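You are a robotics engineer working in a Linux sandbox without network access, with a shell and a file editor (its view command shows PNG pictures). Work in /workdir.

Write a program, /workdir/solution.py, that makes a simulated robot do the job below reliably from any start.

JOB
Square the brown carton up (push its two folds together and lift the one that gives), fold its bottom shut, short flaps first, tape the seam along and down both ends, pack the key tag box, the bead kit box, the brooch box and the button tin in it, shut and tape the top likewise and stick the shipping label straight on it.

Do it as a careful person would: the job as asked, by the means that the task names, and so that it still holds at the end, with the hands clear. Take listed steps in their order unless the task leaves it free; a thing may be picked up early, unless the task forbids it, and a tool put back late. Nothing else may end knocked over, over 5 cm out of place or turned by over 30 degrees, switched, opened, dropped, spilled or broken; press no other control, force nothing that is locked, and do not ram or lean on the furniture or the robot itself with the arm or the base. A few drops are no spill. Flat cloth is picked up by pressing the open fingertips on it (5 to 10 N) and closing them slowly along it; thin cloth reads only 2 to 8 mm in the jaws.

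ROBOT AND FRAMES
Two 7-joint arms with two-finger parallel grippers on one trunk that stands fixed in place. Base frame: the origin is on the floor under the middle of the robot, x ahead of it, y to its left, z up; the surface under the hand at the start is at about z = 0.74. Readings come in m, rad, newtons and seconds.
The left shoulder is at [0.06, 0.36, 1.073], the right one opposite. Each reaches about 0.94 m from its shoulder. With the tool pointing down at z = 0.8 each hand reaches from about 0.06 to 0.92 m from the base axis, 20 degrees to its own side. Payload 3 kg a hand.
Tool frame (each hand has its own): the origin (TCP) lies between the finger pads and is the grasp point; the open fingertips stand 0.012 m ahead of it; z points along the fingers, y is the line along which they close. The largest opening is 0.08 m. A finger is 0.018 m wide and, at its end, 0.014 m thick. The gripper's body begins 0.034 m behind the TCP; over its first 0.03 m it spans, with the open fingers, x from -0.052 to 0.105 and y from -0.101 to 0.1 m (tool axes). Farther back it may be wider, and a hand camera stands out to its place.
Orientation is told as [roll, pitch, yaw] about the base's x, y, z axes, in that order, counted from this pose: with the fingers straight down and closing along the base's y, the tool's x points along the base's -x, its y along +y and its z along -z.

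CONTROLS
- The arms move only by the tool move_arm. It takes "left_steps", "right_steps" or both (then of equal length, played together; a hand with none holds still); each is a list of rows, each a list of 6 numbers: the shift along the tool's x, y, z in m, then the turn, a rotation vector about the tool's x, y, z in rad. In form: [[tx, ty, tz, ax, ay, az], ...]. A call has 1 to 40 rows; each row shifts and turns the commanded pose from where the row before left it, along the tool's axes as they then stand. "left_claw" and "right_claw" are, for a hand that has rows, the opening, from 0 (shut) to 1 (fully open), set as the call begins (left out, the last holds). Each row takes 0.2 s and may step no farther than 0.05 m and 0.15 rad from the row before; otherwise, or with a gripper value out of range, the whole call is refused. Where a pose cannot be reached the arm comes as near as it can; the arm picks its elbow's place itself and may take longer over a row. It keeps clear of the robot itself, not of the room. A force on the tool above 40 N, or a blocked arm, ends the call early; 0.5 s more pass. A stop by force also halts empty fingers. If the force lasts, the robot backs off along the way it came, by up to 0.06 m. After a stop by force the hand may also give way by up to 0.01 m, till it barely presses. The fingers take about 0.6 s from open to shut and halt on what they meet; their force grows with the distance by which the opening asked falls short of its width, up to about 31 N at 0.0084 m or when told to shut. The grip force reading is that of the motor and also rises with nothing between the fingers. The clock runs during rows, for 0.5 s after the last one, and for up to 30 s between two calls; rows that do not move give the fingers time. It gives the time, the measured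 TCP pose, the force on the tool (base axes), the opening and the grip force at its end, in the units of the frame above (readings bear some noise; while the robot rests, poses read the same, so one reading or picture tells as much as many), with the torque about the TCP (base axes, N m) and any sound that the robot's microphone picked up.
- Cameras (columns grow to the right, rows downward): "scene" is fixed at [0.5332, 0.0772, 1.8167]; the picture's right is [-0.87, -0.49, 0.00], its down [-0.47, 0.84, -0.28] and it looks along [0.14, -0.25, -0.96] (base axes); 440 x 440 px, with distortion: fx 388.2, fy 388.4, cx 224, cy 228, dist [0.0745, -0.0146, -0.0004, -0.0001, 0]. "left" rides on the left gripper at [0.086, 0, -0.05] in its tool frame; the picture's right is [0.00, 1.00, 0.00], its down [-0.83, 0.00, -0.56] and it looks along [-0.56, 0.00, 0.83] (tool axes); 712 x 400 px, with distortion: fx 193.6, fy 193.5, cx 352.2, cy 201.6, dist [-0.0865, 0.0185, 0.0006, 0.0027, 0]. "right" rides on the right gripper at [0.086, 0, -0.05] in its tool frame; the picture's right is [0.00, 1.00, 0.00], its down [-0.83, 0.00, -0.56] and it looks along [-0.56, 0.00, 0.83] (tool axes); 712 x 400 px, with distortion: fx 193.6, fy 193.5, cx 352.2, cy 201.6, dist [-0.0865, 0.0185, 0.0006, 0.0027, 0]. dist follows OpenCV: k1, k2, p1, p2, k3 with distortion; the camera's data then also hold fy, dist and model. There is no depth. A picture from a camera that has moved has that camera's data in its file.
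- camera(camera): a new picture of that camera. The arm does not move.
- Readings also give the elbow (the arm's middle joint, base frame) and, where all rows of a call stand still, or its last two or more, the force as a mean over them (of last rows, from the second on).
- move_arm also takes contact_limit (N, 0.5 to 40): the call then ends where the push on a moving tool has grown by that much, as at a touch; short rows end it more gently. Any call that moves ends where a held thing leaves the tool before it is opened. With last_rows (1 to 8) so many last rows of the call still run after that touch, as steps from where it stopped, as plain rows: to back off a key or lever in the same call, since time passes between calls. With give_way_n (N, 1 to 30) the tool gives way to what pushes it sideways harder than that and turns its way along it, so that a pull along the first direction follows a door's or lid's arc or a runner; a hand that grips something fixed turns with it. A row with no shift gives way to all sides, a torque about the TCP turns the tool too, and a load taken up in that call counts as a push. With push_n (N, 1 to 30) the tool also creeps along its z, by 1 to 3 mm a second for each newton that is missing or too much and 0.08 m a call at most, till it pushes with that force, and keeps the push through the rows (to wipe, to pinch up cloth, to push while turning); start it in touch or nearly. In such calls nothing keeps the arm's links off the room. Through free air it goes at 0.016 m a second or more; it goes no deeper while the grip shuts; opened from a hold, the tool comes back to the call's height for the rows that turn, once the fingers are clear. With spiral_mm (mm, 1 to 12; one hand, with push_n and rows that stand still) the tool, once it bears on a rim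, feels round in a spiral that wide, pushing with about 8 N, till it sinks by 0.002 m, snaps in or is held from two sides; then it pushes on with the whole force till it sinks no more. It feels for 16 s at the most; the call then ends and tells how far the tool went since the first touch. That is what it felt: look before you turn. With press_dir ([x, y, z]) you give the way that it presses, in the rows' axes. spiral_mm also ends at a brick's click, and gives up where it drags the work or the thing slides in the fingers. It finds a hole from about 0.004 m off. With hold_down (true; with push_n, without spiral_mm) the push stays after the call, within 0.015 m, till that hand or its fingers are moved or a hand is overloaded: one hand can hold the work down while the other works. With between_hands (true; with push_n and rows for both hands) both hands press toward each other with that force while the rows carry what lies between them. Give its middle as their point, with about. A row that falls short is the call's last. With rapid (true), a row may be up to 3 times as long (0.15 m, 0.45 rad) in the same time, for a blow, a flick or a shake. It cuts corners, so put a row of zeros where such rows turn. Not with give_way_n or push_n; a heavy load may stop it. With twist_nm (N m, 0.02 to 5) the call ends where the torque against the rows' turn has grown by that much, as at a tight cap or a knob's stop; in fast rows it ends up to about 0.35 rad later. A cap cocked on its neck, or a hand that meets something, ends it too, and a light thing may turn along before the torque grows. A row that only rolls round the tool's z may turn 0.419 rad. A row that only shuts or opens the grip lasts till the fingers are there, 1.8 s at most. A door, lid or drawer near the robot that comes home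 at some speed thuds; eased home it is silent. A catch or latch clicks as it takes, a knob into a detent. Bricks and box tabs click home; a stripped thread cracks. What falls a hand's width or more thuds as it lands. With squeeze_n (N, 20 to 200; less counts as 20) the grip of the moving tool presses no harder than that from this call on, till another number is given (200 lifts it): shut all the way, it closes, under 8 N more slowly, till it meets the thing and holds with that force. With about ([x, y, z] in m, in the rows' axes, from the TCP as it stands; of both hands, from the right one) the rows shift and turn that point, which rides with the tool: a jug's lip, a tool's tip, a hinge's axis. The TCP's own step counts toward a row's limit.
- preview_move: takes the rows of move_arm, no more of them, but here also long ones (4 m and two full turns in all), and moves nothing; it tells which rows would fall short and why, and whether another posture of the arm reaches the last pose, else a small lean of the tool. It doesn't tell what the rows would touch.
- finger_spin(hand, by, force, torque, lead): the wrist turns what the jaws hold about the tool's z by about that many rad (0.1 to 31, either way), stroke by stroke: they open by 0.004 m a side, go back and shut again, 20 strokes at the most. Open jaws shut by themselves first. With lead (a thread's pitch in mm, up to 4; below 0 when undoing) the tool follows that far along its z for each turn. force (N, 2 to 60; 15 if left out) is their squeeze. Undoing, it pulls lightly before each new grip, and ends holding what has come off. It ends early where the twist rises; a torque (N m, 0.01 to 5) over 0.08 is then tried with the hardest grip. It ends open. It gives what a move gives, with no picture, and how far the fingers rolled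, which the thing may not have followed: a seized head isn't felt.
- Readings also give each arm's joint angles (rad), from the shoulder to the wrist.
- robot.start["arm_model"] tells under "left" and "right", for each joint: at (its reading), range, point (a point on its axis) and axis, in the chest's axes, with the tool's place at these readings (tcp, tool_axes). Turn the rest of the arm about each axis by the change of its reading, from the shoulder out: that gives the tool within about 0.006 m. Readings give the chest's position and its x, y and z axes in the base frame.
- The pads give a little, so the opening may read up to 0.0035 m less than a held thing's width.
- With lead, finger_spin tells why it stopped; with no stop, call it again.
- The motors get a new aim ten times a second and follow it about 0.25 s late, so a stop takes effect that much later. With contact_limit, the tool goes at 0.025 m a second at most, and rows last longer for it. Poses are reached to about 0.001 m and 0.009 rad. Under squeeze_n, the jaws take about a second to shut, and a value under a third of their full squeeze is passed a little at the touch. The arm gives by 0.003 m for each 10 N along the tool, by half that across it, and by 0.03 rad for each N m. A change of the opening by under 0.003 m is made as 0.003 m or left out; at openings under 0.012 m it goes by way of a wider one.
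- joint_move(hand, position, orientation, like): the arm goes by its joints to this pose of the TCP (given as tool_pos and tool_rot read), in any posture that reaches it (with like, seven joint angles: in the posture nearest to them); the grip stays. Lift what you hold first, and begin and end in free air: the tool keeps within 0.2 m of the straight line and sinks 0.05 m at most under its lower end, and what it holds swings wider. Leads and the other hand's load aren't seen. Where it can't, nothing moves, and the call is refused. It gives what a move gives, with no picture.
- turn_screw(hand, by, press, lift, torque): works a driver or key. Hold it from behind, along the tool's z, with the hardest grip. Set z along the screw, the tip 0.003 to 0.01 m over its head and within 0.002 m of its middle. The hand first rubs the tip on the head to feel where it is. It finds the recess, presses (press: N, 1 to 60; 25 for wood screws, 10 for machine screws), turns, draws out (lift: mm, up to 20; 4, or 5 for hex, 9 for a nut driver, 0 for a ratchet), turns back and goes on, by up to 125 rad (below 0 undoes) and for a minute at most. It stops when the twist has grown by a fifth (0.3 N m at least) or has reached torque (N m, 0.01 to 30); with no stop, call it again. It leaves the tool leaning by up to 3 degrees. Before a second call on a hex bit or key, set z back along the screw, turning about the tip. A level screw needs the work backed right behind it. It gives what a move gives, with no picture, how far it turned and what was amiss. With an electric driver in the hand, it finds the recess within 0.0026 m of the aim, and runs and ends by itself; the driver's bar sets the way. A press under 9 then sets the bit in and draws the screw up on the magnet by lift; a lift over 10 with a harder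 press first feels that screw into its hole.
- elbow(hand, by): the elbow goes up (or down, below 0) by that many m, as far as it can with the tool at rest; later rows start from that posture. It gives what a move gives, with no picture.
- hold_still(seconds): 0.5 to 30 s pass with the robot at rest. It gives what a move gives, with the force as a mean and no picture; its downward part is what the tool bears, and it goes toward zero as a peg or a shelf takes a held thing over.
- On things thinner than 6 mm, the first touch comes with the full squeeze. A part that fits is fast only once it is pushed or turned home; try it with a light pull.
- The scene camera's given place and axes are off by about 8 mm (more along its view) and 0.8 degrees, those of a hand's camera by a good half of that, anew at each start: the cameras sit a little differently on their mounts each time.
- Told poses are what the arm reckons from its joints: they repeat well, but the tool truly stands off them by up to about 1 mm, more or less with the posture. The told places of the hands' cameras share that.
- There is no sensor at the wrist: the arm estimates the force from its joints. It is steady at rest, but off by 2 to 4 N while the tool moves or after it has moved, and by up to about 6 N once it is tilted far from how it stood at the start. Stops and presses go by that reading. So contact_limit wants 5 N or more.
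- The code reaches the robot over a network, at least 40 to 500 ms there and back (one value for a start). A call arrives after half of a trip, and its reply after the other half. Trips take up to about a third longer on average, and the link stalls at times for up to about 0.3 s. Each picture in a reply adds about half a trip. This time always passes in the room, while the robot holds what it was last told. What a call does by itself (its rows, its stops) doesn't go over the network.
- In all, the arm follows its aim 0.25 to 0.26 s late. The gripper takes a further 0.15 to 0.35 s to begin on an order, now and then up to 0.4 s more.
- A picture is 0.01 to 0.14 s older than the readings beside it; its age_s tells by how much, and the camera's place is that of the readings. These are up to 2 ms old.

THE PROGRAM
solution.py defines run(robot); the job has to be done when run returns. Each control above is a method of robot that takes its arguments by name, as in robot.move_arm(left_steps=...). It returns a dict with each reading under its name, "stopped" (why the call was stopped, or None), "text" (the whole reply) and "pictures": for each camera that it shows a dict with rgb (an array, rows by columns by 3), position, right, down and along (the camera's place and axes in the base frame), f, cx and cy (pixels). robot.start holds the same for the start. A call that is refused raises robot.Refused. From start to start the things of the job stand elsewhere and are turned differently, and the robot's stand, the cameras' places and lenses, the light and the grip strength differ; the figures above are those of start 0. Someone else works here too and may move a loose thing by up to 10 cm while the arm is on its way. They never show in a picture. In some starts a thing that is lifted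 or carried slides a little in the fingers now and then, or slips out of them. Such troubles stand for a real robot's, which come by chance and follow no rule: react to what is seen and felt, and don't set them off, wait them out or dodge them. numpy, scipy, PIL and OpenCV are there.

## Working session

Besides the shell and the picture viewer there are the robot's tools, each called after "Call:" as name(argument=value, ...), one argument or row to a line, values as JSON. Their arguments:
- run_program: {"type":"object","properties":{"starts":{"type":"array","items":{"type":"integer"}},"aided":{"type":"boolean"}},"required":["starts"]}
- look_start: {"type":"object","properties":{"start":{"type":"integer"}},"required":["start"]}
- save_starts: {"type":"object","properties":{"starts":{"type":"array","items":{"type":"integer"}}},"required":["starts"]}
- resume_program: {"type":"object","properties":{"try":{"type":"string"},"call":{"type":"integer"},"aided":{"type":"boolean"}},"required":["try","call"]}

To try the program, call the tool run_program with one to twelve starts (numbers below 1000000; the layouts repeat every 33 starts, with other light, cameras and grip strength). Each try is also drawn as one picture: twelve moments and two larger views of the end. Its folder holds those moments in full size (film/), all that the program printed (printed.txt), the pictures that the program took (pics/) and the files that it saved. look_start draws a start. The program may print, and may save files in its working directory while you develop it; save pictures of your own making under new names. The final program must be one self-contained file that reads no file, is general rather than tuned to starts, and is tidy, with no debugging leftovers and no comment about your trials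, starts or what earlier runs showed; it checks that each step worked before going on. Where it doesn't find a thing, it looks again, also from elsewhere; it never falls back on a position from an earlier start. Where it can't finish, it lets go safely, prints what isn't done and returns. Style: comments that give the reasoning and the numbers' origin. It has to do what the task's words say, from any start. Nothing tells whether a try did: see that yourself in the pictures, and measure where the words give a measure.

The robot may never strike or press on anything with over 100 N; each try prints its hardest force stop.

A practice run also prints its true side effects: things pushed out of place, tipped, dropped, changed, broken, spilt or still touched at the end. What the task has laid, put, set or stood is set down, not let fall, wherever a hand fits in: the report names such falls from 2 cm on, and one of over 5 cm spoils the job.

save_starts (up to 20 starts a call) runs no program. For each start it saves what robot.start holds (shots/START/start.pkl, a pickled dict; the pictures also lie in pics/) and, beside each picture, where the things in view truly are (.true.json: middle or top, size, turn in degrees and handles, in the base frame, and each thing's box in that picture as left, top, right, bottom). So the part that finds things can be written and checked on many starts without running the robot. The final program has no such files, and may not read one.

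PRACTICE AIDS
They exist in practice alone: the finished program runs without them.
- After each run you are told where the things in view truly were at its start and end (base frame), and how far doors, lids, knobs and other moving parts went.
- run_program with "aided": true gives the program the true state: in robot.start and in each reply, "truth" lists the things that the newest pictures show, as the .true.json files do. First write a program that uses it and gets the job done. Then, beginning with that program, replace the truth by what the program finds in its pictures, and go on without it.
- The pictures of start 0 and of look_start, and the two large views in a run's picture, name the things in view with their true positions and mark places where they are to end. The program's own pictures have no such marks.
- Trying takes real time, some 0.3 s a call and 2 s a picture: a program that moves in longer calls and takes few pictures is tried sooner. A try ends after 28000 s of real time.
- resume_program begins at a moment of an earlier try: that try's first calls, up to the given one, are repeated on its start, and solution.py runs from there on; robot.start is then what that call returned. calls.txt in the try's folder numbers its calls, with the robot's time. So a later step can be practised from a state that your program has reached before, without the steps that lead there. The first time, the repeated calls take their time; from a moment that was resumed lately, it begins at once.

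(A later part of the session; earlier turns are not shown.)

```bash
cd /workdir && grep -vE "^#|box at" runs/114_start18/log.txt | cut -c1-180; grep -E "^#.*(passed its|thud|heard)" runs/114_start18/log.txt | cut -c1-150
```

```text
  SEE#393 fallen [0.82 -0.392 0.787] ypr [135 -22 -92] s0.64 true ([0.817, -0.392, 0.789], 134.0, 90)
  PLAN none
  SEE#414 fallen NONE s0.25 true ([0.843, -0.395, 0.789], 154.0, 90)
  SEE#424 fallen NONE s0.30 true None
  SEE#436 fallen NONE s0.13 true None
  SEE#445 fallen NONE s0.25 true ([0.843, -0.395, 0.789], 154.0, 90)
  SEE#455 fallen NONE s0.31 true None
  SEE#467 fallen NONE s0.12 true None
FAILED fetch Trouble('the tape gun is not to be seen') locate_gun:1622 < fetch_gun:1595 < recover:1976
  SEE#476 fallen NONE s0.26 true ([0.843, -0.395, 0.789], 154.0, 90)
  SEE#486 fallen NONE s0.30 true None
  SEE#498 fallen NONE s0.11 true None
  SEE#507 fallen NONE s0.21 true ([0.843, -0.395, 0.789], 154.0, 90)
  SEE#517 fallen NONE s0.29 true None
  SEE#529 fallen NONE s0.12 true None
FAILED fetch Trouble('the tape gun is not to be seen') locate_gun:1622 < fetch_gun:1595 < recover:1976
  SEE#538 fallen NONE s0.25 true ([0.843, -0.395, 0.789], 154.0, 90)
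  SEE#548 fallen NONE s0.31 true None
  SEE#560 fallen NONE s0.12 true None
  SEE#569 fallen NONE s0.22 true ([0.843, -0.395, 0.789], 154.0, 90)
  SEE#579 fallen NONE s0.30 true None
  SEE#591 fallen NONE s0.13 true None
FAILED fetch Trouble('the tape gun is not to be seen') locate_gun:1622 < fetch_gun:1595 < recover:1976
  SEE#600 fallen NONE s0.23 true ([0.843, -0.395, 0.789], 154.0, 90)
  SEE#610 fallen NONE s0.32 true None
  SEE#622 fallen NONE s0.14 true None
  SEE#631 fallen NONE s0.27 true ([0.843, -0.395, 0.789], 154.0, 90)
  SEE#641 fallen NONE s0.29 true None
  SEE#653 fallen NONE s0.14 true None
FAILED fetch Trouble('the tape gun is not to be seen') locate_gun:1622 < fetch_gun:1595 < recover:1976
  SEE#662 fallen NONE s0.25 true ([0.843, -0.395, 0.789], 154.0, 90)
  SEE#672 fallen NONE s0.31 true None
  SEE#684 fallen NONE s0.11 true None
  SEE#693 fallen NONE s0.23 true ([0.843, -0.395, 0.789], 154.0, 90)
  SEE#703 fallen NONE s0.27 true None
  SEE#715 fallen NONE s0.12 true None
FAILED fetch Trouble('the tape gun is not to be seen') locate_gun:1622 < fetch_gun:1595 < recover:1976
GAVE UP
```

```bash
cd /workdir && ls && wc -l src/*.py && ls runs | tail -20 && cat mk.sh && cat dev/drive.py dev/drops.py dev/dA.py
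```

```text
col.py
dev
ed.py
kk.py
kt.py
last.sh
lay.py
lg.sh
lg2.sh
lq.sh
mk.sh
old
pics
plans.py
rec.py
runs
shots
solution.py
src
start0
tab.py
tmp
v.py
  133 src/a_geom.py
  239 src/b_arm.py
  266 src/c_poses.py
  374 src/d_eyes.py
  787 src/e_job.py
 1799 total
106_start9
107_start18
107_start19
107_start22
107_start9
108_start18
108_start19
108_start22
108_start4
109_start19
109_start4
110_start19
110_start4
111_start0
111_start13
111_start18
111_start22
112_start13
113_start13
114_start18
#!/bin/bash
# mk.sh [last step] [run_dir step] [extra dev file]: builds a development solution.py
cd /workdir
python3 - "$@" <<'PY'
import sys,glob,base64,zlib,pickle,ast
a=sys.argv[1:]; last=int(a[0]) if a else 99; state=''
if len(a)>2:
    f=glob.glob('runs/%s*/state_%02d.pkl'%(a[1],int(a[2])))[0]; raw=open(f,'rb').read(); state=base64.b64encode(zlib.compress(raw)).decode()
    print('resume',f.split('/')[1],'call',pickle.loads(raw)['n'])
s=''.join(open(f).read() for f in sorted(glob.glob('src/*.py'))+['dev/hooks.py','dev/drive.py']+a[3:])+'LAST=%d\nSTATE=%r\n'%(last,state)
ast.parse(s); open('solution.py','w').write(s)
PY
import base64, zlib, traceback, sys
P=None; RECORD=[]; SUP=[0]; USE_TRUTH=False
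def _wrapfit():
    global fit
    f=fit
    def g(*a,**k):
        r=f(*a,**k); SUP[0]=r[1]; return r
    fit=g
_wrapfit()
_picture=Job.picture
def picture(self,hand):
    v=_picture(self,hand); v.n=P.n; v.k=P.k-1; v.truth={n:P.truth[n] for n in P.fresh}; return v
Job.picture=picture
def seen_truth(views):
    T={}
    for v in views: T.update(getattr(v,'truth',{}))
    return T
def record(name,views,args,res):
    RECORD.append(dict(name=name,ordinals=[getattr(v,'k',0) for v in views],pics=[(getattr(v,'n',0),v.hand) for v in views],mounts={h:m.copy() for h,m in views[0].mounts.items()},tables={v.hand:v.table for v in views},args=args,res=res,truth=seen_truth(views)))
    pickle.dump(RECORD,open('record.pkl','wb'))
def errtext(F,c,yaw,per):
    if F is None: return 'NONE s%.2f'%SUP[0]
    return 'e %.1f %.1f %.1f s%.2f'%(*(1000*(F[:2,3]-np.array(c[:2]))),wrap(heading(F[:3,0])-yaw,per),SUP[0])
def rigid(fname,truthof):
    f=globals()[fname]
    def g(views,table,*a,**k):
        F=f(views,table,*a,**k); t=truthof(seen_truth(views),*a); record(fname,views,(a,k),F)
        log('  SEE#%d'%P.n,fname[5:],*a,'at',None if F is None else np.round(np.r_[F[:2,3],heading(F[:3,0])],3),errtext(F,*t) if t else 's%.2f'%SUP[0])
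        return F
    globals()[fname]=g
def t_flat(T):
    if 'brown carton' in T: t=T['brown carton']; return at(level(*t['centre'],t['yaw']),(0.075,0,0)),t['yaw'],360
def t_named(n,add=0,per=360):
    return lambda T:(T[n]['centre'],T[n]['yaw']+add,per) if n in T else None
rigid('find_flat',t_flat); rigid('find_gun',t_named('red tape gun')); rigid('find_label',t_named('shipping label',90))
rigid('find_good',lambda T,n:t_named(n,90*('brooch' in n),180 if 'tin' not in n else 1e-3)(T))
_ffg=find_fallen_gun
def find_fallen_gun(views,table):
    F=_ffg(views,table); record('find_fallen_gun',views,(table,),F); t=seen_truth(views).get('red tape gun')
    log('  SEE#%d'%P.n,'fallen','NONE' if F is None else '%s ypr %s'%(fmt(np.round(F[:3,3],3)),fmt(np.round(Rotation.from_matrix(F[:3,:3]).as_euler('ZYX',degrees=True)))),'s%.2f'%SUP[0],'true',t and (t['centre'],t['yaw'],t['tilt']))
    return F
_way_home=Job.way_home
def way_home(self,gun,turning):
    p=_way_home(self,gun,turning)
    if p is None: log('  PLAN none')
    else:
        g=inv(gun)@p[1]; L=inv(self.gun)@p[-2]@inv(g); log('  PLAN grip',np.round(g[:3,3],3),'z',np.round(g[:3,2],2),'laid ypr',np.round(Rotation.from_matrix(L[:3,:3]).as_euler('ZYX',degrees=True)))
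    return p
Job.way_home=way_home
def t_box(T,guess):
    c={n:np.array(T[n]['centre']) for n in ('brown carton','back wall','left wall','right wall') if n in T}
    if 'brown carton' in c and 'back wall' in c: m=(c['brown carton']+c['back wall'])/2
    elif 'left wall' in c and 'right wall' in c: m=(c['left wall']+c['right wall'])/2
    else: return None
    u=np.array(T['back wall']['pivot'])-c['back wall'] if 'back wall' in T else turn(UP,T['brown carton']['yaw'])[:,0] if 'brown carton' in T else c['right wall']-c['left wall']
    g=heading(guess[:3,0]); B=level(*m,g+wrap(heading(u)-g,180)); fl={}
    for n,t in T.items():
        if n.endswith('flap'):
            p=at(inv(B),t['pivot'])
            if p[2]>0.03: fl[max(FLAPS,key=lambda f:np.dot(FLAPS[f],p[:2]/(END,SIDE)))]=t['now']
    walls=[T[n]['now'] for n in ('left wall','back wall','right wall') if n in T]
    return B,[fl.get(f,np.nan) for f in FLAPS],walls
_find_carton=find_carton
def find_carton(views,frame_of,guess,upper,lower):
    res=_find_carton(views,frame_of,guess,upper,lower); t=t_box(seen_truth(views),guess); lying=frame_of(guess,0)[2,2]<0.5
    record('find_carton',views,(lying,guess,np.array(upper),lower),res); upper=upper[0]
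    out='NONE s%.2f'%SUP[0] if res is None else 'at %s skew %.0f flaps %s'%(fmt(np.round(np.r_[res[0][:2,3],heading(res[0][:3,0])],3)),res[1],fmt(np.round(res[2])))
    if t:
        B,fl,walls=t; out+=' '+errtext(None if res is None else res[0],B[:3,3],heading(B[:3,0]),180)+' true z%.3f %s walls %s'%(B[2,3],fmt(np.round(fl)),fmt(np.round(walls)))
        if USE_TRUTH:
            good=level(*B[:2,3],guess[2,3],heading(B[:3,0]))
            if res is None or distance(res[0],good)>0.004 or angle_between(res[0],good)>3: out+=' USED TRUTH'; res=(good,0,np.array(upper,float))
            if not lying: res=(res[0],res[1],np.where(np.isfinite(fl),fl,upper))
    elif res is not None: out+=' s%.2f'%SUP[0]
    log('  SEE#%d'%P.n,'tube' if lying else 'box',out)
    return res
def logged(fname,text):
    f=globals()[fname]
    def g(view,*a):
        r=f(view,*a); V=[view] if isinstance(view,View) else list(view); record(fname,V,a,r); log('  CHECK#%d'%P.n,fname,text(view,r,*a)); return r
    globals()[fname]=g
def _t(views,r,box,end):
    points = at(box, [[(end * x, y, TOP) for x in sweep(0, 0.1, 0.01)] for y in (-0.008, 0.008, -0.05, 0.05)])
    reds = [view.read(view.tint[..., 0], view.pixels(points)) for view in views]
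    return '%d %s share %.2f'%(end,r,np.any([red[:2] > red[2:] + 0.07 for red in reds], 0).mean())
logged('taped',_t)
logged('in_box',lambda view,r,box,name:'%s %d'%(name[:4],r))
logged('on_feeder',lambda view,r,label:'%s %.2f'%(r,np.nanmedian(view.read(view.light,view.pixels(at(label,[[(x,y,0) for x in sweep(-0.02,0.05,0.005)] for y in sweep(-0.03,0.03,0.005)]))))))
logged('find_stuck_label',lambda V,r,goal:'NONE s%.2f'%SUP[0] if r is None else 'off %s %.1f s%.2f'%(fmt(np.round((inv(goal)@r)[:2,3],3)),heading((inv(goal)@r)[:3,0]),SUP[0]))
_run_tape=Job.run_tape
def gun_in_hand(self,tag):
    P.camera(camera='right')
    if 'red tape gun' in P.fresh:
        t=P.truth['red tape gun']; G=self.arms.measured('right')@inv(GUN_GRIP)
        log('  INHAND#%d'%P.n,tag,np.round(1000*at(inv(G),t['centre']),1),'tilt',t['tilt'],'told %.1f'%np.degrees(np.arccos(G[2,2])))
def run_tape(self):
    gun_in_hand(self,'before'); _run_tape(self); gun_in_hand(self,'after')
Job.run_tape=run_tape
def save_state(job,k):
    d={n:v for n,v in job.__dict__.items() if n not in ('robot','arms','views')}
    pickle.dump(dict(job=d,tables=[v.table for v in job.views.values()],aim=job.arms.aim,now={k:v for k,v in job.arms.now.items() if k not in('pictures','truth')},n=P.n,step=k),open('state_%02d.pkl'%k,'wb'))
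def restore(robot):
    global P
    S=pickle.loads(zlib.decompress(base64.b64decode(STATE))) if STATE else None
    P=Proxy(robot,S['n'] if S else 0)
    if S:
        job=Job.__new__(Job); job.__dict__.update(dict(leaflet=[],former=[],inside={},gun_state='at home')); job.__dict__.update(S['job']); job.robot=P; P.start=S['now']; job.arms=Arms(P); job.arms.aim=S['aim']; job.arms.fixtures=job.fixtures() if S['step'] else []
        job.views={h:type('V',(),dict(table=t)) for h,t in zip(HANDS,S['tables'])}
        for h in HANDS: job.picture(h)
    else: job=Job(P)
    return job,S
def run(robot):
    job,S=restore(robot)
    for k,(name,step) in enumerate(job.steps()):
        if S and k<S['step'] or k>LAST: continue
        save_state(job,k); log('STEP',k,name,'call',P.n,'t%.0f'%job.arms.now['time_s'],'site',job.site)
        def watched():
            try: step()
            except Exception as e:
                log('FAILED',name,repr(e)[:120],' < '.join('%s:%d'%(f.name,f.lineno) for f in traceback.extract_tb(e.__traceback__)[::-1][:5])); P.tell('scene'); FAILS.extend([k]*(not isinstance(e,Slipped)))
                if FAILS.count(k)>=GIVE_UP or not isinstance(e,Trouble): raise SystemError(repr(e)[:100])
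                raise
        try:
            if not job.attempt(name,watched): log('GAVE UP'); return
        except SystemError as e:
            log('GAVE UP'); print('GAVE UP',name,e); return
        if k==0: log('  mounts',*[np.round(m*(1e3,1e3,1e3,57.3,57.3,57.3),2) for m in job.mounts.values()],'front %.3f'%job.front,*[np.round(np.r_[at(F,(-.15,0,-.2))[:2],h[1]],3) for F,h in job.leaflet])
    save_state(job,min(k,LAST)+1); log('DONE t%.0f'%job.arms.now['time_s'])
FAILS=[]; GIVE_UP=3
def print(*a,**k):
    import builtins
    builtins.print(*([x[:110] if isinstance(x,str) else x for x in a] if 'file' not in k else a),**k)
def recover(job):
    for _ in range(5):
        try:
            job.let_go(); job.fetch_gun(); log('RECOVERED'); return True
        except Trouble as e:
            log('FAILED fetch',repr(e)[:120],' < '.join('%s:%d'%(f.name,f.lineno) for f in traceback.extract_tb(e.__traceback__)[::-1][:5]))
    log('GAVE UP'); return False
def run(robot):
    job,S=restore(robot); arms=job.arms
    if CALL: P.n=CALL+2
    arms.now=P.hold_still(seconds=0.5); arms.aim={h:arms.measured(h) for h in HANDS}
    if BOX:
        job.box=level(*BOX[:2],ON_FLAPS,BOX[2]); job.flaps=np.full(4,90.); job.gun_state='astray'
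        if not recover(job): return
    for stage,share in DROPS:
        log('DROP',stage,share,'call',P.n)
        try:
            job.measure_box(); job.spin(TAPE_YAW-heading(job.box[:3,0]))
            arms.prepare('right', [raised(job.gun, 0.17) @ GUN_GRIP, job.gun @ GUN_GRIP])
            arms.prepare('left', [hold_pose(job.box, 0.08), hold_pose(job.box, 0)])
            arms.move({'left': hold_pose(job.box, 0.07)}, opening={'left': 0.08})
            arms.move({'left': hold_pose(job.box, -0.007)}, step=0.008)
            job.take_gun()
            way=[g@GUN_GRIP for g in tape_way(job.box)]
            if stage<0:
                mid=job.ways_to_tape(job.gun)[2][1]; arms.move({'right':blend(arms.aim['right'],mid,share)},step=0.03,spin=6)
            else:
                way=[raised(T,0.006)for T in way]; way=[arms.aim['right']]+way
                arms.move({'right':way[1:stage+1]+[blend(way[stage],way[stage+1],share)]},step=0.02,spin=5)
            arms.grip({'right':0.08})
        except Trouble as e: log('FAILED drop',repr(e)[:100])
        if not recover(job): return
    log('DONE')
CALL=373; BOX=(0.547,-0.093,-52); DROPS=[(-1,0.4),(5,0.5),(1,0.9),(-1,0.2)]
```

```bash
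cd /workdir && cat src/e_job.py
```

```text
# ---------------------------------------------------------------- the job

# The hand's body just fits between the short flaps, so the goods go in a row across the middle, two high.
# For each: the grasp's offset and lean, which let the camera clear the near rim, then its y and its height.
PACKING = (('bead kit box', 0.029, 8, 0.03, 0.032), ('brooch box', 0, 12, -0.046, 0.035),
           ('key tag box', 0.029, 8, 0.031, 0.056), ('button tin', 0, 12, -0.045, 0.054))


class Job:
    """The steps of the job. Each goes on from the state that it finds, so that it can be tried again."""

    def __init__(self, robot):
        self.robot, self.arms = robot, Arms(robot)
        self.mounts = {hand: np.zeros(6) for hand in HANDS}
        self.views = {hand: View(hand, robot.start['pictures'][hand], self.mounts) for hand in HANDS}      # the newest
        self.site = vec(0.62, -0.11)        # where both arms have most freedom for all that is done to the carton
        self.box, self.bottom = None, 0     # its frame, and how far the lower flaps are folded in
        self.flaps, self.former = np.zeros(4), []       # the upper flaps' angles, and those that they may still have
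        self.inside = {}                    # how much the open box showed of each of the goods' colours
        self.gun_state = 'at home'          # or 'in use', or 'astray'

    def steps(self):
        return (('looking at the table', self.survey), ('making room', self.make_room),
                ('squaring the carton up', self.square_up), ('standing it bottom up', self.stand_up),
                ('folding the bottom', self.fold), ('taping the bottom', self.tape),
                ('turning it over', self.turn_over), ('packing', self.pack), ('folding the top', self.fold),
                ('taping the top', self.tape), ('labelling', self.stick_label))

    def attempt(self, name, step):
        """Tries a step till it works, and gives whether it did. It bears with a dozen slips, or four other troubles."""
        troubles = 0
        while troubles < 12:
            try:
                if troubles and self.box is not None:
                    self.measure_box()
                step()
                return True
            except Trouble as trouble:
                print('Trouble in %s: %s' % (name, trouble))
                troubles += 1 if isinstance(trouble, Slipped) else 3
                self.let_go()
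        return False

    def let_go(self):
        """Puts down what the hands hold, and draws them back from what they touch."""
        arms = self.arms
        with suppress(Trouble):
            if arms.holds('right') and self.gun_state == 'in use':
                arms.move({'right': raised(arms.measured('right'), 0.08)}, step=0.01)
                self.put_gun()
        for hand in HANDS:
            with suppress(Trouble):
                if arms.holds(hand):
                    self.set_down([raised(arms.aim[hand], TABLE + 0.015 - arms.aim[hand][2, 3])], hand)
            if arms.aim[hand][2, 3] < SAFE_HEIGHT - 0.01:
                with suppress(Trouble):
                    arms.grip({hand: arms.width(hand) + 0.014})
                with suppress(Trouble):
                    back = backed(arms.aim[hand], 0.03)
                    arms.move({hand: [back, raised(back, 0.06)]}, step=0.01)

    # ------------------------------------------------------------ looking and feeling

    def picture(self, hand):
        picture = self.robot.camera(camera=hand)['pictures'][hand]
        self.views[hand] = View(hand, picture, self.mounts, self.views[hand].table)
        return self.views[hand]

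    def look(self, poses):
        with suppress(Hindered):        # a picture from wherever the hand has got to is of use as well
            self.arms.prepare_all({hand: [T] * 2 for hand, T in poses.items()}, self.site)
            self.arms.move(poses, opening={hand: 0.08 for hand in poses})
        return [self.picture(hand) for hand in poses]

    def retire(self, hand):
        """Takes a hand out of the other one's way, to where its camera still has the site in view."""
        watching = shifted(view_pose(vec(*self.site, ON_FLAPS), 55 * OUTWARD[hand]), (-0.08, -0.28 * OUTWARD[hand], 0))
        if distance(self.arms.aim[hand], watching) > 0.01:
            self.arms.prepare(hand, [watching] * 2)
            self.arms.grip({hand: 0.08})

    def seek(self, name, find, hands, near, round_by=0.):
        """Looks for a thing where it was last seen, and then from farther off and from other sides."""
        for azimuths, away in (((-55, 55 + round_by), 0.42), ((-40, 40), 0.56), ((-95, 95), 0.5)):
            found = find(self.look({hand: view_pose(near[:3, 3], azimuths[HANDS.index(hand)], away) for hand in hands}))
            if found is not None:
                return found
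        raise Trouble('the %s is not to be seen' % name)

    def approach(self, name, find, place, plan, avoid=()):
        """Brings the hands to the first poses of the paths plan(place), which are over the thing, and looks at
        it again from there. If it has been moved, begins anew. Gives the thing's place."""
        for _ in range(4):
            paths = plan(place)
            self.arms.prepare_all(paths, self.site, avoid)
            self.arms.move({hand: path[0] for hand, path in paths.items()}, opening={hand: 0.08 for hand in paths})
            seen = find([self.picture(hand) for hand in paths])
            if seen is not None and distance(seen, place) < 0.012 and angle_between(seen, place) < 8:
                return seen
            place = self.seek(name, find, list(paths), place) if seen is None else seen
        raise Trouble('the %s does not stay in place' % name)

    def feel(self, hand, direction, force, give, reach):
        """Goes on in that direction till the hand pushes with `force`; `give` is how far it yields to a newton."""
        self.arms.move({hand: self.arms.aim[hand]}, dwell=1)
        free, gone = self.arms.force(hand), 0.
        for _ in range(20):
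            missing = force - (free - self.arms.force(hand)) @ direction
            if abs(missing) < 1.5:
                return gone
            step = min(missing * give, 0.004)
            gone += step
            if gone > reach:
                break
            self.arms.move({hand: shifted(self.arms.aim[hand], step * direction)}, dwell=2)
        raise Trouble('the %s hand feels nothing where the carton should be' % hand)

    def expect(self, flaps, angle):
        """Notes the angle at which those upper flaps are to rest. Till they are seen, they may also stand as before."""
        self.former.append(self.flaps)
        self.flaps = np.where([flap in flaps for flap in FLAPS], angle, self.flaps)

    def see_box(self, views):
        def on_its_side(floor, skew):
            return rolled(raised(floor, CARD / 2 + (SIDE - CARD / 2) * cosd(skew)), 90)
        if self.box[2, 2] < 0.5:
            found = find_carton(views, on_its_side, level(*self.box[:2, 3], TABLE, heading(self.box[:3, 0])),
                                [np.zeros(4)], [self.bottom] * 4)
            if found is None:
                return None
            if abs(found[1]) > 20:
                raise Trouble('the carton does not stay square')
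            self.box = on_its_side(found[0], 0)
        else:
            found = find_carton(views, lambda box, skew: box, self.box, [self.flaps] + self.former, [self.bottom] * 4)
            if found is None:
                return None
            self.box, self.flaps, self.former = found[0], found[2], []
        return self.box

    def measure_box(self, hands=HANDS):
        """The box is light and yields a little to every touch. A hand that is not named looks on from where it is.
        The right hand goes round with the box, to keep its end in view."""
        def find(views):
            return self.see_box(views + [self.picture(hand) for hand in HANDS if hand not in hands])
        round_by = np.clip(heading(self.box[:3, 0]) - WORK_YAW, 0, 35)
        return self.seek('carton', find, hands, raised(self.box, 0.02), round_by)

    def see_flat(self, views):
        return find_flat(views, self.table)

    def survey(self):
        """Finds the things. The flat carton, seen from three sides by each hand, also shows how the cameras sit."""
        views = list(self.views.values())
        for x, away in ((0.65, 0.46), (0.58, 0.56)):
            for y, azimuth in ((0.3, 0), (0.05, 50), (0, 100)):
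                views += self.look({hand: view_pose(vec(x, -0.15 - y * OUTWARD[hand], TABLE), azimuth * OUTWARD[hand], away)
                                    for hand in HANDS})
            for hand in HANDS:
                self.mounts[hand] = np.r_[camera_shift([view for view in views if view.hand == hand]), 0, 0, 0]
            self.table = find_table(views)
            self.flat = find_flat(views, self.table, calibrate=True)
            self.goods = {name: find_good(views, self.table, name) for name in GOODS}
            self.gun, self.label = find_gun(views, self.table), find_label(views, self.table)
            things = {'flat carton': self.flat, 'tape gun': self.gun, 'label': self.label, **self.goods}
            missing = [name for name, place in things.items() if place is None]
            if not missing:
                break
        else:
            raise Trouble('not to be seen: ' + ', '.join(missing))
        columns = self.table[:, (GRID[0, :, 1] > -0.35) & (GRID[0, :, 1] < 0)]
        self.front = GRID[0, 0, 0] + CELL * np.median(columns.argmax(0))
        self.leaflet = find_leaflet(views, self.table)
        self.arms.fixtures = self.fixtures()

    # ------------------------------------------------------------ making room

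    def fixtures(self):
        """What has to stay where it is, as boxes: the feeder, the gun and the leaflet."""
        return [(self.label @ pose((0.014, 0, -0.04)), (0.071, 0.06, 0.04)),
                (self.gun @ pose((0.066, 0, 0)), (0.087, 0.0625, GUN_MIDDLE)),
                (self.gun @ pose(HANDLE), (0.0665, 0.012, 0.015))] + self.leaflet

    def others(self, name):
        return self.fixtures() + [(place, GOODS[other][1]) for other, place in self.goods.items() if other != name]

    def make_room(self):
        work = work_points()

        def drawback(site):
            # The carton must stand on the table, and the left hand reaches 0.77 m with the fingers down.
            lack = (self.front + 0.095 - site[0], np.linalg.norm(site - SHOULDER['left'][:2]) - 0.77,
                    0.012 - clearance(work + (*site, 0), self.fixtures()))
            return 10 * np.maximum(lack, 0).sum() + np.linalg.norm(site - self.site)
        self.site = min((vec(x, y) for x in sweep(0.5, 0.7, 0.01) for y in sweep(-0.22, 0.02, 0.01)), key=drawback)
        for _ in range(10):
            way = self.flat_way(self.flat)
            needed = np.vstack([work + (*self.site, 0)] + [flat_points(T) for T in densify(way, 0.03, 10)])
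            in_the_way = [name for name, place in self.goods.items()
                          if clearance(needed, [(place, GOODS[name][1])]) < 0.02]
            if in_the_way:
                self.retire('right')
                self.put_aside(max(in_the_way, key=lambda name: self.grasps(name)[0][0]), needed)
            elif distance(self.flat, way[-1]) > 0.015 or angle_between(self.flat, way[-1]) > 6:
                self.drag()
            else:
                return
        raise Trouble('the flat carton does not come to its place')

    def flat_way(self, flat):
        """The shortest way to the site that keeps off the fixtures; it is turned at one place on the way."""
        def drawback(way):
            lack = [0.015 - clearance(flat_points(T), self.fixtures()) for T in densify(way, 0.04, 15)]
            return 10 * np.maximum(lack, 0).sum() + sum(map(distance, way, way[1:]))
        places = [flat[:2, 3], self.site] + [(x, y) for x in self.front + sweep(0.09, 0.27, 0.03)
                                             for y in sweep(-0.28, 0, 0.035)]
        return min(([flat, level(*place, TABLE, heading(flat[:3, 0])), level(*place, TABLE, WORK_YAW),
                     level(*self.site, TABLE, WORK_YAW)] for place in places), key=drawback)

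    def drag(self):
        """Both hands press on the flat carton with 10 N and take it along: they grip it better than the table."""
        def plan(flat):
            way = self.flat_way(flat)
            yaw = heading(flat[:3, 0])
            by = wrap(WORK_YAW - yaw)
            first = np.clip(np.mean(DRAG_RANGE) - by / 2, *DRAG_RANGE)
            last = np.clip(first + by, *DRAG_RANGE)
            # Where the left hand would have to stretch, both go toward it, as far as they stay on the carton.
            stretch = (SHOULDER['left'] - at(level(*flat[:3, 3], first), (-0.11, 0, 0))) * (1, 1, 0)
            room = np.maximum(vec(0.165, 0.105, 0) - 0.11 * np.abs(turn(UP, first - yaw)[:, 0]), 0)
            aside = np.clip(max(0, np.linalg.norm(stretch) - 0.7) * unit(stretch) @ flat[:3, :3], -room, room)
            frames = [level(*(T[:3, 3] + turn(UP, yaw + now - first) @ aside), now)
                      for T, now in zip(way, (first, first, last, last))]
            frames = densify(frames if abs(last - first - by) < 1 else frames[:3], 0.05, 6)
            return {hand: [drag_pose(hand, frames[0], 0.11, 0.1), drag_pose(hand, frames[0], 0.11, 0.012)]
                    + [drag_pose(hand, T, 0.11, -0.004) for T in frames] + [drag_pose(hand, frames[-1], 0.11, 0.05)]
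                    for hand in HANDS}
        paths = plan(self.approach('flat carton', self.see_flat, self.flat, plan))
        self.arms.move({hand: path[1] for hand, path in paths.items()}, opening={hand: 0 for hand in HANDS}, step=0.02)
        self.arms.move({hand: path[2] for hand, path in paths.items()}, step=0.005)
        self.flat = level(*self.site, TABLE, WORK_YAW)
        self.arms.move({hand: path[3:] for hand, path in paths.items()}, step=0.015, spin=5)
        self.flat = self.seek('flat carton', self.see_flat, HANDS, self.flat)

    def grasps(self, name, choices=None):
        """Grasps on one of the goods, best first, each with its merit: room round the hand, and plainness."""
        half, rated = GOODS[name][1], []
        spins = range(0, 360, 30 if name == 'button tin' else 180)
        offsets = (0, 0.02, -0.02) if half[0] > 0.04 else (0,)
        choices = choices or [(offset, depth, lean, tilt) for offset in offsets for depth in (0.018, 0.012)
                              for lean in (0, 20, -20) for tilt in (0, 12, -12, 22, -22)]
        things = self.others(name) + ([] if self.flat is None else [(self.flat, (0.187, 0.126, 0.008))])
        points = hand_points(2 * half[1] + 0.016)
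        for spin in spins:
            for offset, depth, lean, tilt in choices:
                grasp = grasp_pose(name, spin, offset, depth, lean, tilt)
                tool = self.goods[name] @ grasp
< truncated lines 260-524 >
...ised(tool, 0.17), tool] + way + [tool] for way in self.ways_to_tape(gun)]
            chosen[:] = paths[self.arms.easiest('right', paths)]
            return {'right': chosen}
        gun = self.approach('tape gun', lambda views: find_gun(views, self.table), self.gun, plan)
        if distance(gun, self.gun) > 0.025:
            self.gun = gun      # someone has given it another place
        self.grip_gun(gun @ GUN_GRIP, 'in use')
        self.arms.move({'right': chosen[2:5]}, step=0.03, spin=6)

    def grip_gun(self, tool, state):
        self.arms.move({'right': backed(tool, 0.06)}, opening={'right': 0.08})
        self.arms.move({'right': tool}, step=0.012)
        self.gun_state = state
        self.arms.grip({'right': 0}, squeeze_n=200)
        if not self.arms.holds('right'):
            raise Trouble('the tape gun is not in the hand')
        self.arms.move({'right': raised(tool, 0.03)}, step=0.01)

    def run_tape(self):
        way, along, arms = [gun @ GUN_GRIP for gun in tape_way(self.box)], self.box[:3, 0], self.arms
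        arms.sounds = ''
        # The tape's end takes from about 6 N on, and then the tape is heard coming off the roll.
        for force in (8, 11, 14):
            arms.move({'right': way[:2]}, step=0.02)
            self.feel('right', -along, force, 0.0007, 0.03)
            arms.move({'right': raised(arms.aim['right'], 0.047)}, step=0.005)
            if 'rip' in arms.sounds:
                break
            arms.move({'right': shifted(arms.aim['right'], 0.03 * along)}, step=0.01)
        else:
            raise Trouble('the tape does not take')
        arms.move({'right': way[2:5]}, step=0.012, spin=5)
        self.feel('right', -UP, 8, 0.0004, 0.02)
        self.expect(FLAPS, 90)
        arms.move({'right': shifted(arms.aim['right'], -along * (END + 0.003))}, step=0.008)
        arms.move({'right': [raised(arms.aim['right'], 0.02), way[-1]]}, step=0.015)

    def put_gun(self):
        """Goes back by a way that the arm can follow from its present posture, or else changes that."""
        arms, tool = self.arms, self.gun @ GUN_GRIP
        ways = [way[-3:] for way in self.ways_to_tape(self.gun)]
        if distance(arms.aim['right'], tool) < 0.3:
            ways = [[raised(tool, max(0.1, arms.aim['right'][2, 3] - tool[2, 3]))]]
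        with suppress(Hindered):
            arms.move({'right': max(ways, key=lambda way: arms.ease_now('right', way + [tool]))}, step=0.03, spin=6)
        if angle_between(arms.aim['right'], tool) > 1 or arms.ease_now('right', [tool]) < 0:
            arms.prepare('right', [raised(tool, 0.17), tool])
        arms.move({'right': [raised(tool, 0.1), raised(tool, 0.015)]}, step=0.02)
        self.set_down([raised(tool, -0.002)], 'right')
        self.gun_state = 'at home'
        arms.move({'right': raised(tool, 0.15)}, opening={'right': 0.05}, step=0.02)

    def fetch_gun(self):
        """Brings the gun back from wherever and however it has fallen, till it is seen lying in its place."""
        arms, near = self.arms, at(self.box, (0.3, 0, 0))[:2]
        # Here it swings round clear of everything, and at this heading the arm can tip it up farthest.
        spare = level(self.front + 0.2, -0.48, TABLE + GUN_MIDDLE, -90)
        self.retire('left')
        for _ in range(8):
            gun = self.locate_gun([near, self.gun[:2, 3], self.site])
            if distance(gun, self.gun) < 0.015 and angle_between(gun, self.gun) < 10:
                self.gun_state = 'at home'
                return
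            path = self.way_home(gun, spare)
            if path is None:
                self.rake(gun, unit((spare - gun)[:3, 3] * (1, 1, 0)))
                near = self.arms.aim['right'][:2, 3]
                continue
            arms.prepare('right', path)
            arms.move({'right': path[0]})
            self.grip_gun(path[1], 'astray')
            arms.move({'right': path[2:-2] + [raised(path[-2], 0.02)]}, step=0.025, spin=6)
            self.set_down([raised(path[-2], -0.015)], 'right')
            near = (path[-2] @ inv(path[1]) @ gun)[:2, 3]
            arms.move({'right': path[-1]}, opening={'right': 0.08}, step=0.01)
        raise Trouble('the tape gun does not come back to its place')

    def locate_gun(self, places):
        """Looks round one place after the other. What is seen far off the pictures' middle is looked at again."""
        for _ in range(6):
            place, *places = places
            views = [self.look({'right': view_pose(vec(*place, TABLE + 0.04), azimuth, 0.46)})[0] for azimuth in (-20, 35, 90)]
            gun = find_fallen_gun(views, self.table)
            if gun is not None and np.linalg.norm(gun[:2, 3] - place) < 0.13:
                return gun
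            places = places + [place] if gun is None else [gun[:2, 3]] + places
        raise Trouble('the tape gun is not to be seen')

    def way_home(self, gun, spare):
        """The hand's path with the fallen gun, if there is one. It is carried low unless something is in the way."""
        things = self.leaflet + [(raised(self.box, -FLAP), (END, SIDE, TOP + FLAP)), (pose(), (2, 2, TABLE))]

        def room(tools):
            return clearance(np.vstack([at(T, hand_points(0.08)) for T in tools]), things)

        def drawback(choice):
            # Best are a flat laying down, a grip near the roll's middle and an upright hand.
            grip, laid = choice
            return laid[2, 3] - 0.1 * laid[2, 2] + 0.3 * np.linalg.norm(grip[:3, 3] - ROLL) + 0.03 * (gun @ grip)[2, 2]
        choices = [(grip, laid) for grip, laid in product(gun_grips(), laying_poses(self.gun, spare))
                   if (laid @ grip)[2, 2] < 0
                   and room([backed(T @ grip, back) for T in (gun, laid) for back in (0, 0.06)]) > 0.003]
        for grip, laid in sorted(choices, key=drawback):
            for height in (max(gun[2, 3], laid[2, 3]) + 0.04, 1.02):
                way = [pose((*place[:2, 3], height), T[:3, :3])
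                       for place, T in ((gun, gun), (spare, gun), (spare, laid), (laid, laid))]
                path = [backed(gun @ grip, 0.08)] + [T @ grip for T in [gun, *way, laid]] + [backed(laid @ grip, 0.06)]
                free = min(room(densify(path[2:-2])), clearance(np.vstack([gun_points(T) for T in densify(way)]), things))
                if free > -0.005 and self.arms.ease('right', path) > 0.1:
                    return path
        return None

    def rake(self, gun, way):
        """Draws the gun nearer by pressing on its roll. A leaning hand reaches 0.13 m farther than an upright one."""
        top = vec(*at(gun, ROLL)[:2], gun_shape(gun)[1][:, 2].max())
        touch = placed(top, leaning(40, unit((top - SHOULDER['right'])[:2])), TIP)
        path = [shifted(touch, 0.06 * (UP + way)), raised(touch, 0.02), raised(touch, 0.005)]
        self.arms.prepare('right', path + [shifted(touch, 0.1 * way)])
        self.arms.move({'right': path}, opening={'right': 0.03}, step=0.015)
        self.feel('right', -UP, 10, 0.0004, 0.025)
        nearer = shifted(self.arms.aim['right'], 0.1 * way)
        self.arms.move({'right': [nearer, raised(nearer, 0.05)]}, step=0.008)

    # ------------------------------------------------------------ packing

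    def bend_near_flap(self, there, back, opening):
        """The left hand takes the near flap along one path and lets it go along the other, while the right
        hand holds the box by pressing on the right flap's edge."""
        move, brace = self.arms.move, [brace_pose(self.box, height) for height in (0.03, 0.004)]
        self.retire('left')
        self.arms.prepare('right', brace)
        move({'right': brace}, opening={'right': 0.07}, step=0.02)
        self.feel('right', -UP, 20, 0.0004, 0.022)
        self.arms.prepare('left', there + back)
        move({'left': there[0]}, opening={'left': opening}, step=0.03)
        move({'left': there[1:]}, step=0.007, dwell=25)
        move({'left': back}, step=0.015)
        self.retire('left')
        move({'right': brace_pose(self.box, 0.04)}, step=0.015)
        self.measure_box()

    def pack(self):
        if self.goods and self.flaps[3] > -55:
            # Bent to 125 degrees outward, the near flap rests about 70 degrees open.
            out = [opening_pose(self.box, angle) for angle in sweep(self.flaps[3], -125, 7)]
            back = [opening_pose(self.box, angle) for angle in sweep(-125, -75, 7)]
            self.expect(['near'], -72)
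            self.bend_near_flap([raised(out[0], 0.025)] + out, back + [raised(back[-1], 0.05)], 0.04)
            if self.flaps[3] > -55:
                raise Trouble('the near flap does not stay open')
        if self.goods:
            self.look_into_box()
        for name, *how in PACKING:
            if name in self.goods:
                self.put_in(name, *how)
                self.look_into_box()
                if name in self.goods:
                    raise Trouble('the %s is not in the box' % name)
        if self.flaps[3] < -35:
            angles = sweep(self.flaps[3] - 30, 10, 10)
            under = raising_pose(self.box, angles[0], 0.11)
            self.expect(['near'], -17)
            self.bend_near_flap([raised(under, 0.12), under] + [raising_pose(self.box, angle) for angle in angles],
                                [raising_pose(self.box, angle) for angle in sweep(10, -40, 10)]
                                + [raising_pose(self.box, -40, 0.13)], 0)
            if self.flaps[3] < -35:
                raise Trouble('the near flap does not stay up')

    def look_into_box(self):
        """Strikes off the next of the goods if its colour has come into the box. Each shows 600 square mm or more."""
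        self.retire('right')
        views = self.look({'left': view_pose(self.box[:3, 3], -55, 0.3, 0)}) + [self.picture('right')]
        if self.see_box(views) is None:
            raise Trouble('the carton is not in its place')
        name, before = next(iter(self.goods)), self.inside
        self.inside = {name: in_box(views[0], self.box, name) for name in self.goods}
        if before and self.inside[name] > before[name] + 250:
            del self.goods[name]

    def put_in(self, name, offset, lean, y, height):
        def way_in(grasp):
            # It goes down 0.015 m short of the far wall, whose flap stands upright, and on till it touches.
            short = min(y, 0.012)
            tools = [packing_pose(self.box, *place) for place in
                     ((short, 0.24), (short, 0.2), (short, height + 0.004), (y, height), (y, 0.016))]
            spins = range(0, 360, 30 if name == 'button tin' else 180)
            return [min((tool @ level(0, 0, 0, spin) @ grasp for spin in spins), key=lambda T: T[:3, 0] @ self.box[:3, 1])
                    for tool in tools]
        way, move = way_in(self.pick(name, [(offset, 0.012, lean, 0)], way_in)), self.arms.move
        move({'left': [raised(self.arms.aim['left'], way[0][2, 3] - self.arms.aim['left'][2, 3])] + way[:2]}, step=0.03)
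        move({'left': raised(way[2], 0.03)}, step=0.015)
        self.set_down(way[2:])
        free = raised(self.arms.aim['left'], 0.015)
        move({'left': [free, raised(way[2], free[2, 3] - way[2][2, 3]), way[1]]}, step=0.015)

    # ------------------------------------------------------------ the label

    def clear_feeder(self):
        """Turns the box for the label, and slides it out of the way of the hand that takes that off the feeder."""
        needed = np.vstack([at(T, hand_points(0.05)) for slant in SLANTS for T in peel_path(self.label, slant)[:4]])

        def drawback(site):
            box = level(*site, ON_BOTTOM, LABEL_YAW)
            moved = np.vstack([block(T, 0, (END, SIDE, TOP)) for T in densify([self.box, box])]
                              + [at(spin_pose(hand, box, END + 0.01), hand_points(0.06)) for hand in HANDS])
            lack = (self.front + 0.095 - site[0], 0.015 - clearance(needed, [(box, (END, SIDE, TOP))]),
                    0.012 - clearance(moved, self.fixtures()))
            return 10 * np.maximum(lack, 0).sum() + np.linalg.norm(site - (0.59, -0.15))
        self.site = min((vec(x, y) for x in sweep(0.5, 0.66, 0.02) for y in sweep(-0.28, 0.06, 0.02)), key=drawback)
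        self.spin(LABEL_YAW - heading(self.box[:3, 0]))

    def stick_label(self):
        if self.label is not None:
            self.clear_feeder()
            self.lay_label()
        self.retire('left')
        self.measure_box(['right'])
        goal = self.box @ LABEL_GOAL
        label = find_stuck_label(list(self.views.values()), goal)
        self.retire('right')
        if label is None or distance(label, goal) > 0.02 or angle_between(label, goal) > 6:
            raise Trouble('the label does not lie straight on the box')

    def lay_label(self):
        goal, avoid, chosen = self.box @ LABEL_GOAL, [(self.box, (END, SIDE, TOP))], []

        def plan(label):
            paths = [peel_path(label, slant) + lay_path(goal, slant) for slant in SLANTS]
            best = self.arms.easiest('left', paths, avoid, enough=0.3)
            chosen.append(SLANTS[best])
            return {'left': paths[best]}
        self.retire('right')
        self.label = self.approach('label', lambda views: find_label(views, self.table), self.label, plan, avoid)
        move, peel, lay = self.arms.move, peel_path(self.label, chosen[-1]), lay_path(goal, chosen[-1])
        move({'left': peel[:2]}, opening={'left': 0.05}, step=0.02)
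        move({'left': peel[2:4]}, step=0.006)
        self.arms.grip({'left': 0}, squeeze_n=200)
        move({'left': peel[4:]}, step=0.006)
        if on_feeder(self.picture('left'), self.label):
            raise Trouble('the label has stayed on the feeder')
        self.label = None
        move({'left': lay[:2]}, step=0.02)
        move({'left': lay[2:-2]}, step=0.005)
        # The right hand holds the label down while the left one draws its fingers off, and then presses it all on.
        self.arms.prepare('right', [rub_pose(goal, 0.16, 0.06), rub_pose(goal, 0.04, 0)], hand_boxes(lay[-3:]))
        move({'right': rub_pose(goal, 0.16, 0.06)}, opening={'right': 0.04})
        move({'right': [rub_pose(goal, 0.04, 0.03), rub_pose(goal, 0.04, 0.005)]}, step=0.012)
        height = 0.005 - self.feel('right', -UP, 7, 0.0004, 0.02)
        self.arms.grip({'left': 0.012})
        move({'left': lay[-2]}, step=0.004)
        move({'left': lay[-1]}, step=0.015)
        self.retire('left')
        presses = [rub_pose(goal, x, z) for x in sweep(0.02, -0.048, 0.018) for z in (0.012, height, height, 0.012)]
        move({'right': [rub_pose(goal, 0.04, 0.012)] + presses}, step=0.006)


def run(robot):
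    job = Job(robot)
    steps = job.steps()
    for number, (name, step) in enumerate(steps):
        if not job.attempt(name, step):
            print('Not done: %s.' % ', '.join(name for name, _ in steps[number:]))
            return
    print('The carton is packed, taped and labelled.')
```

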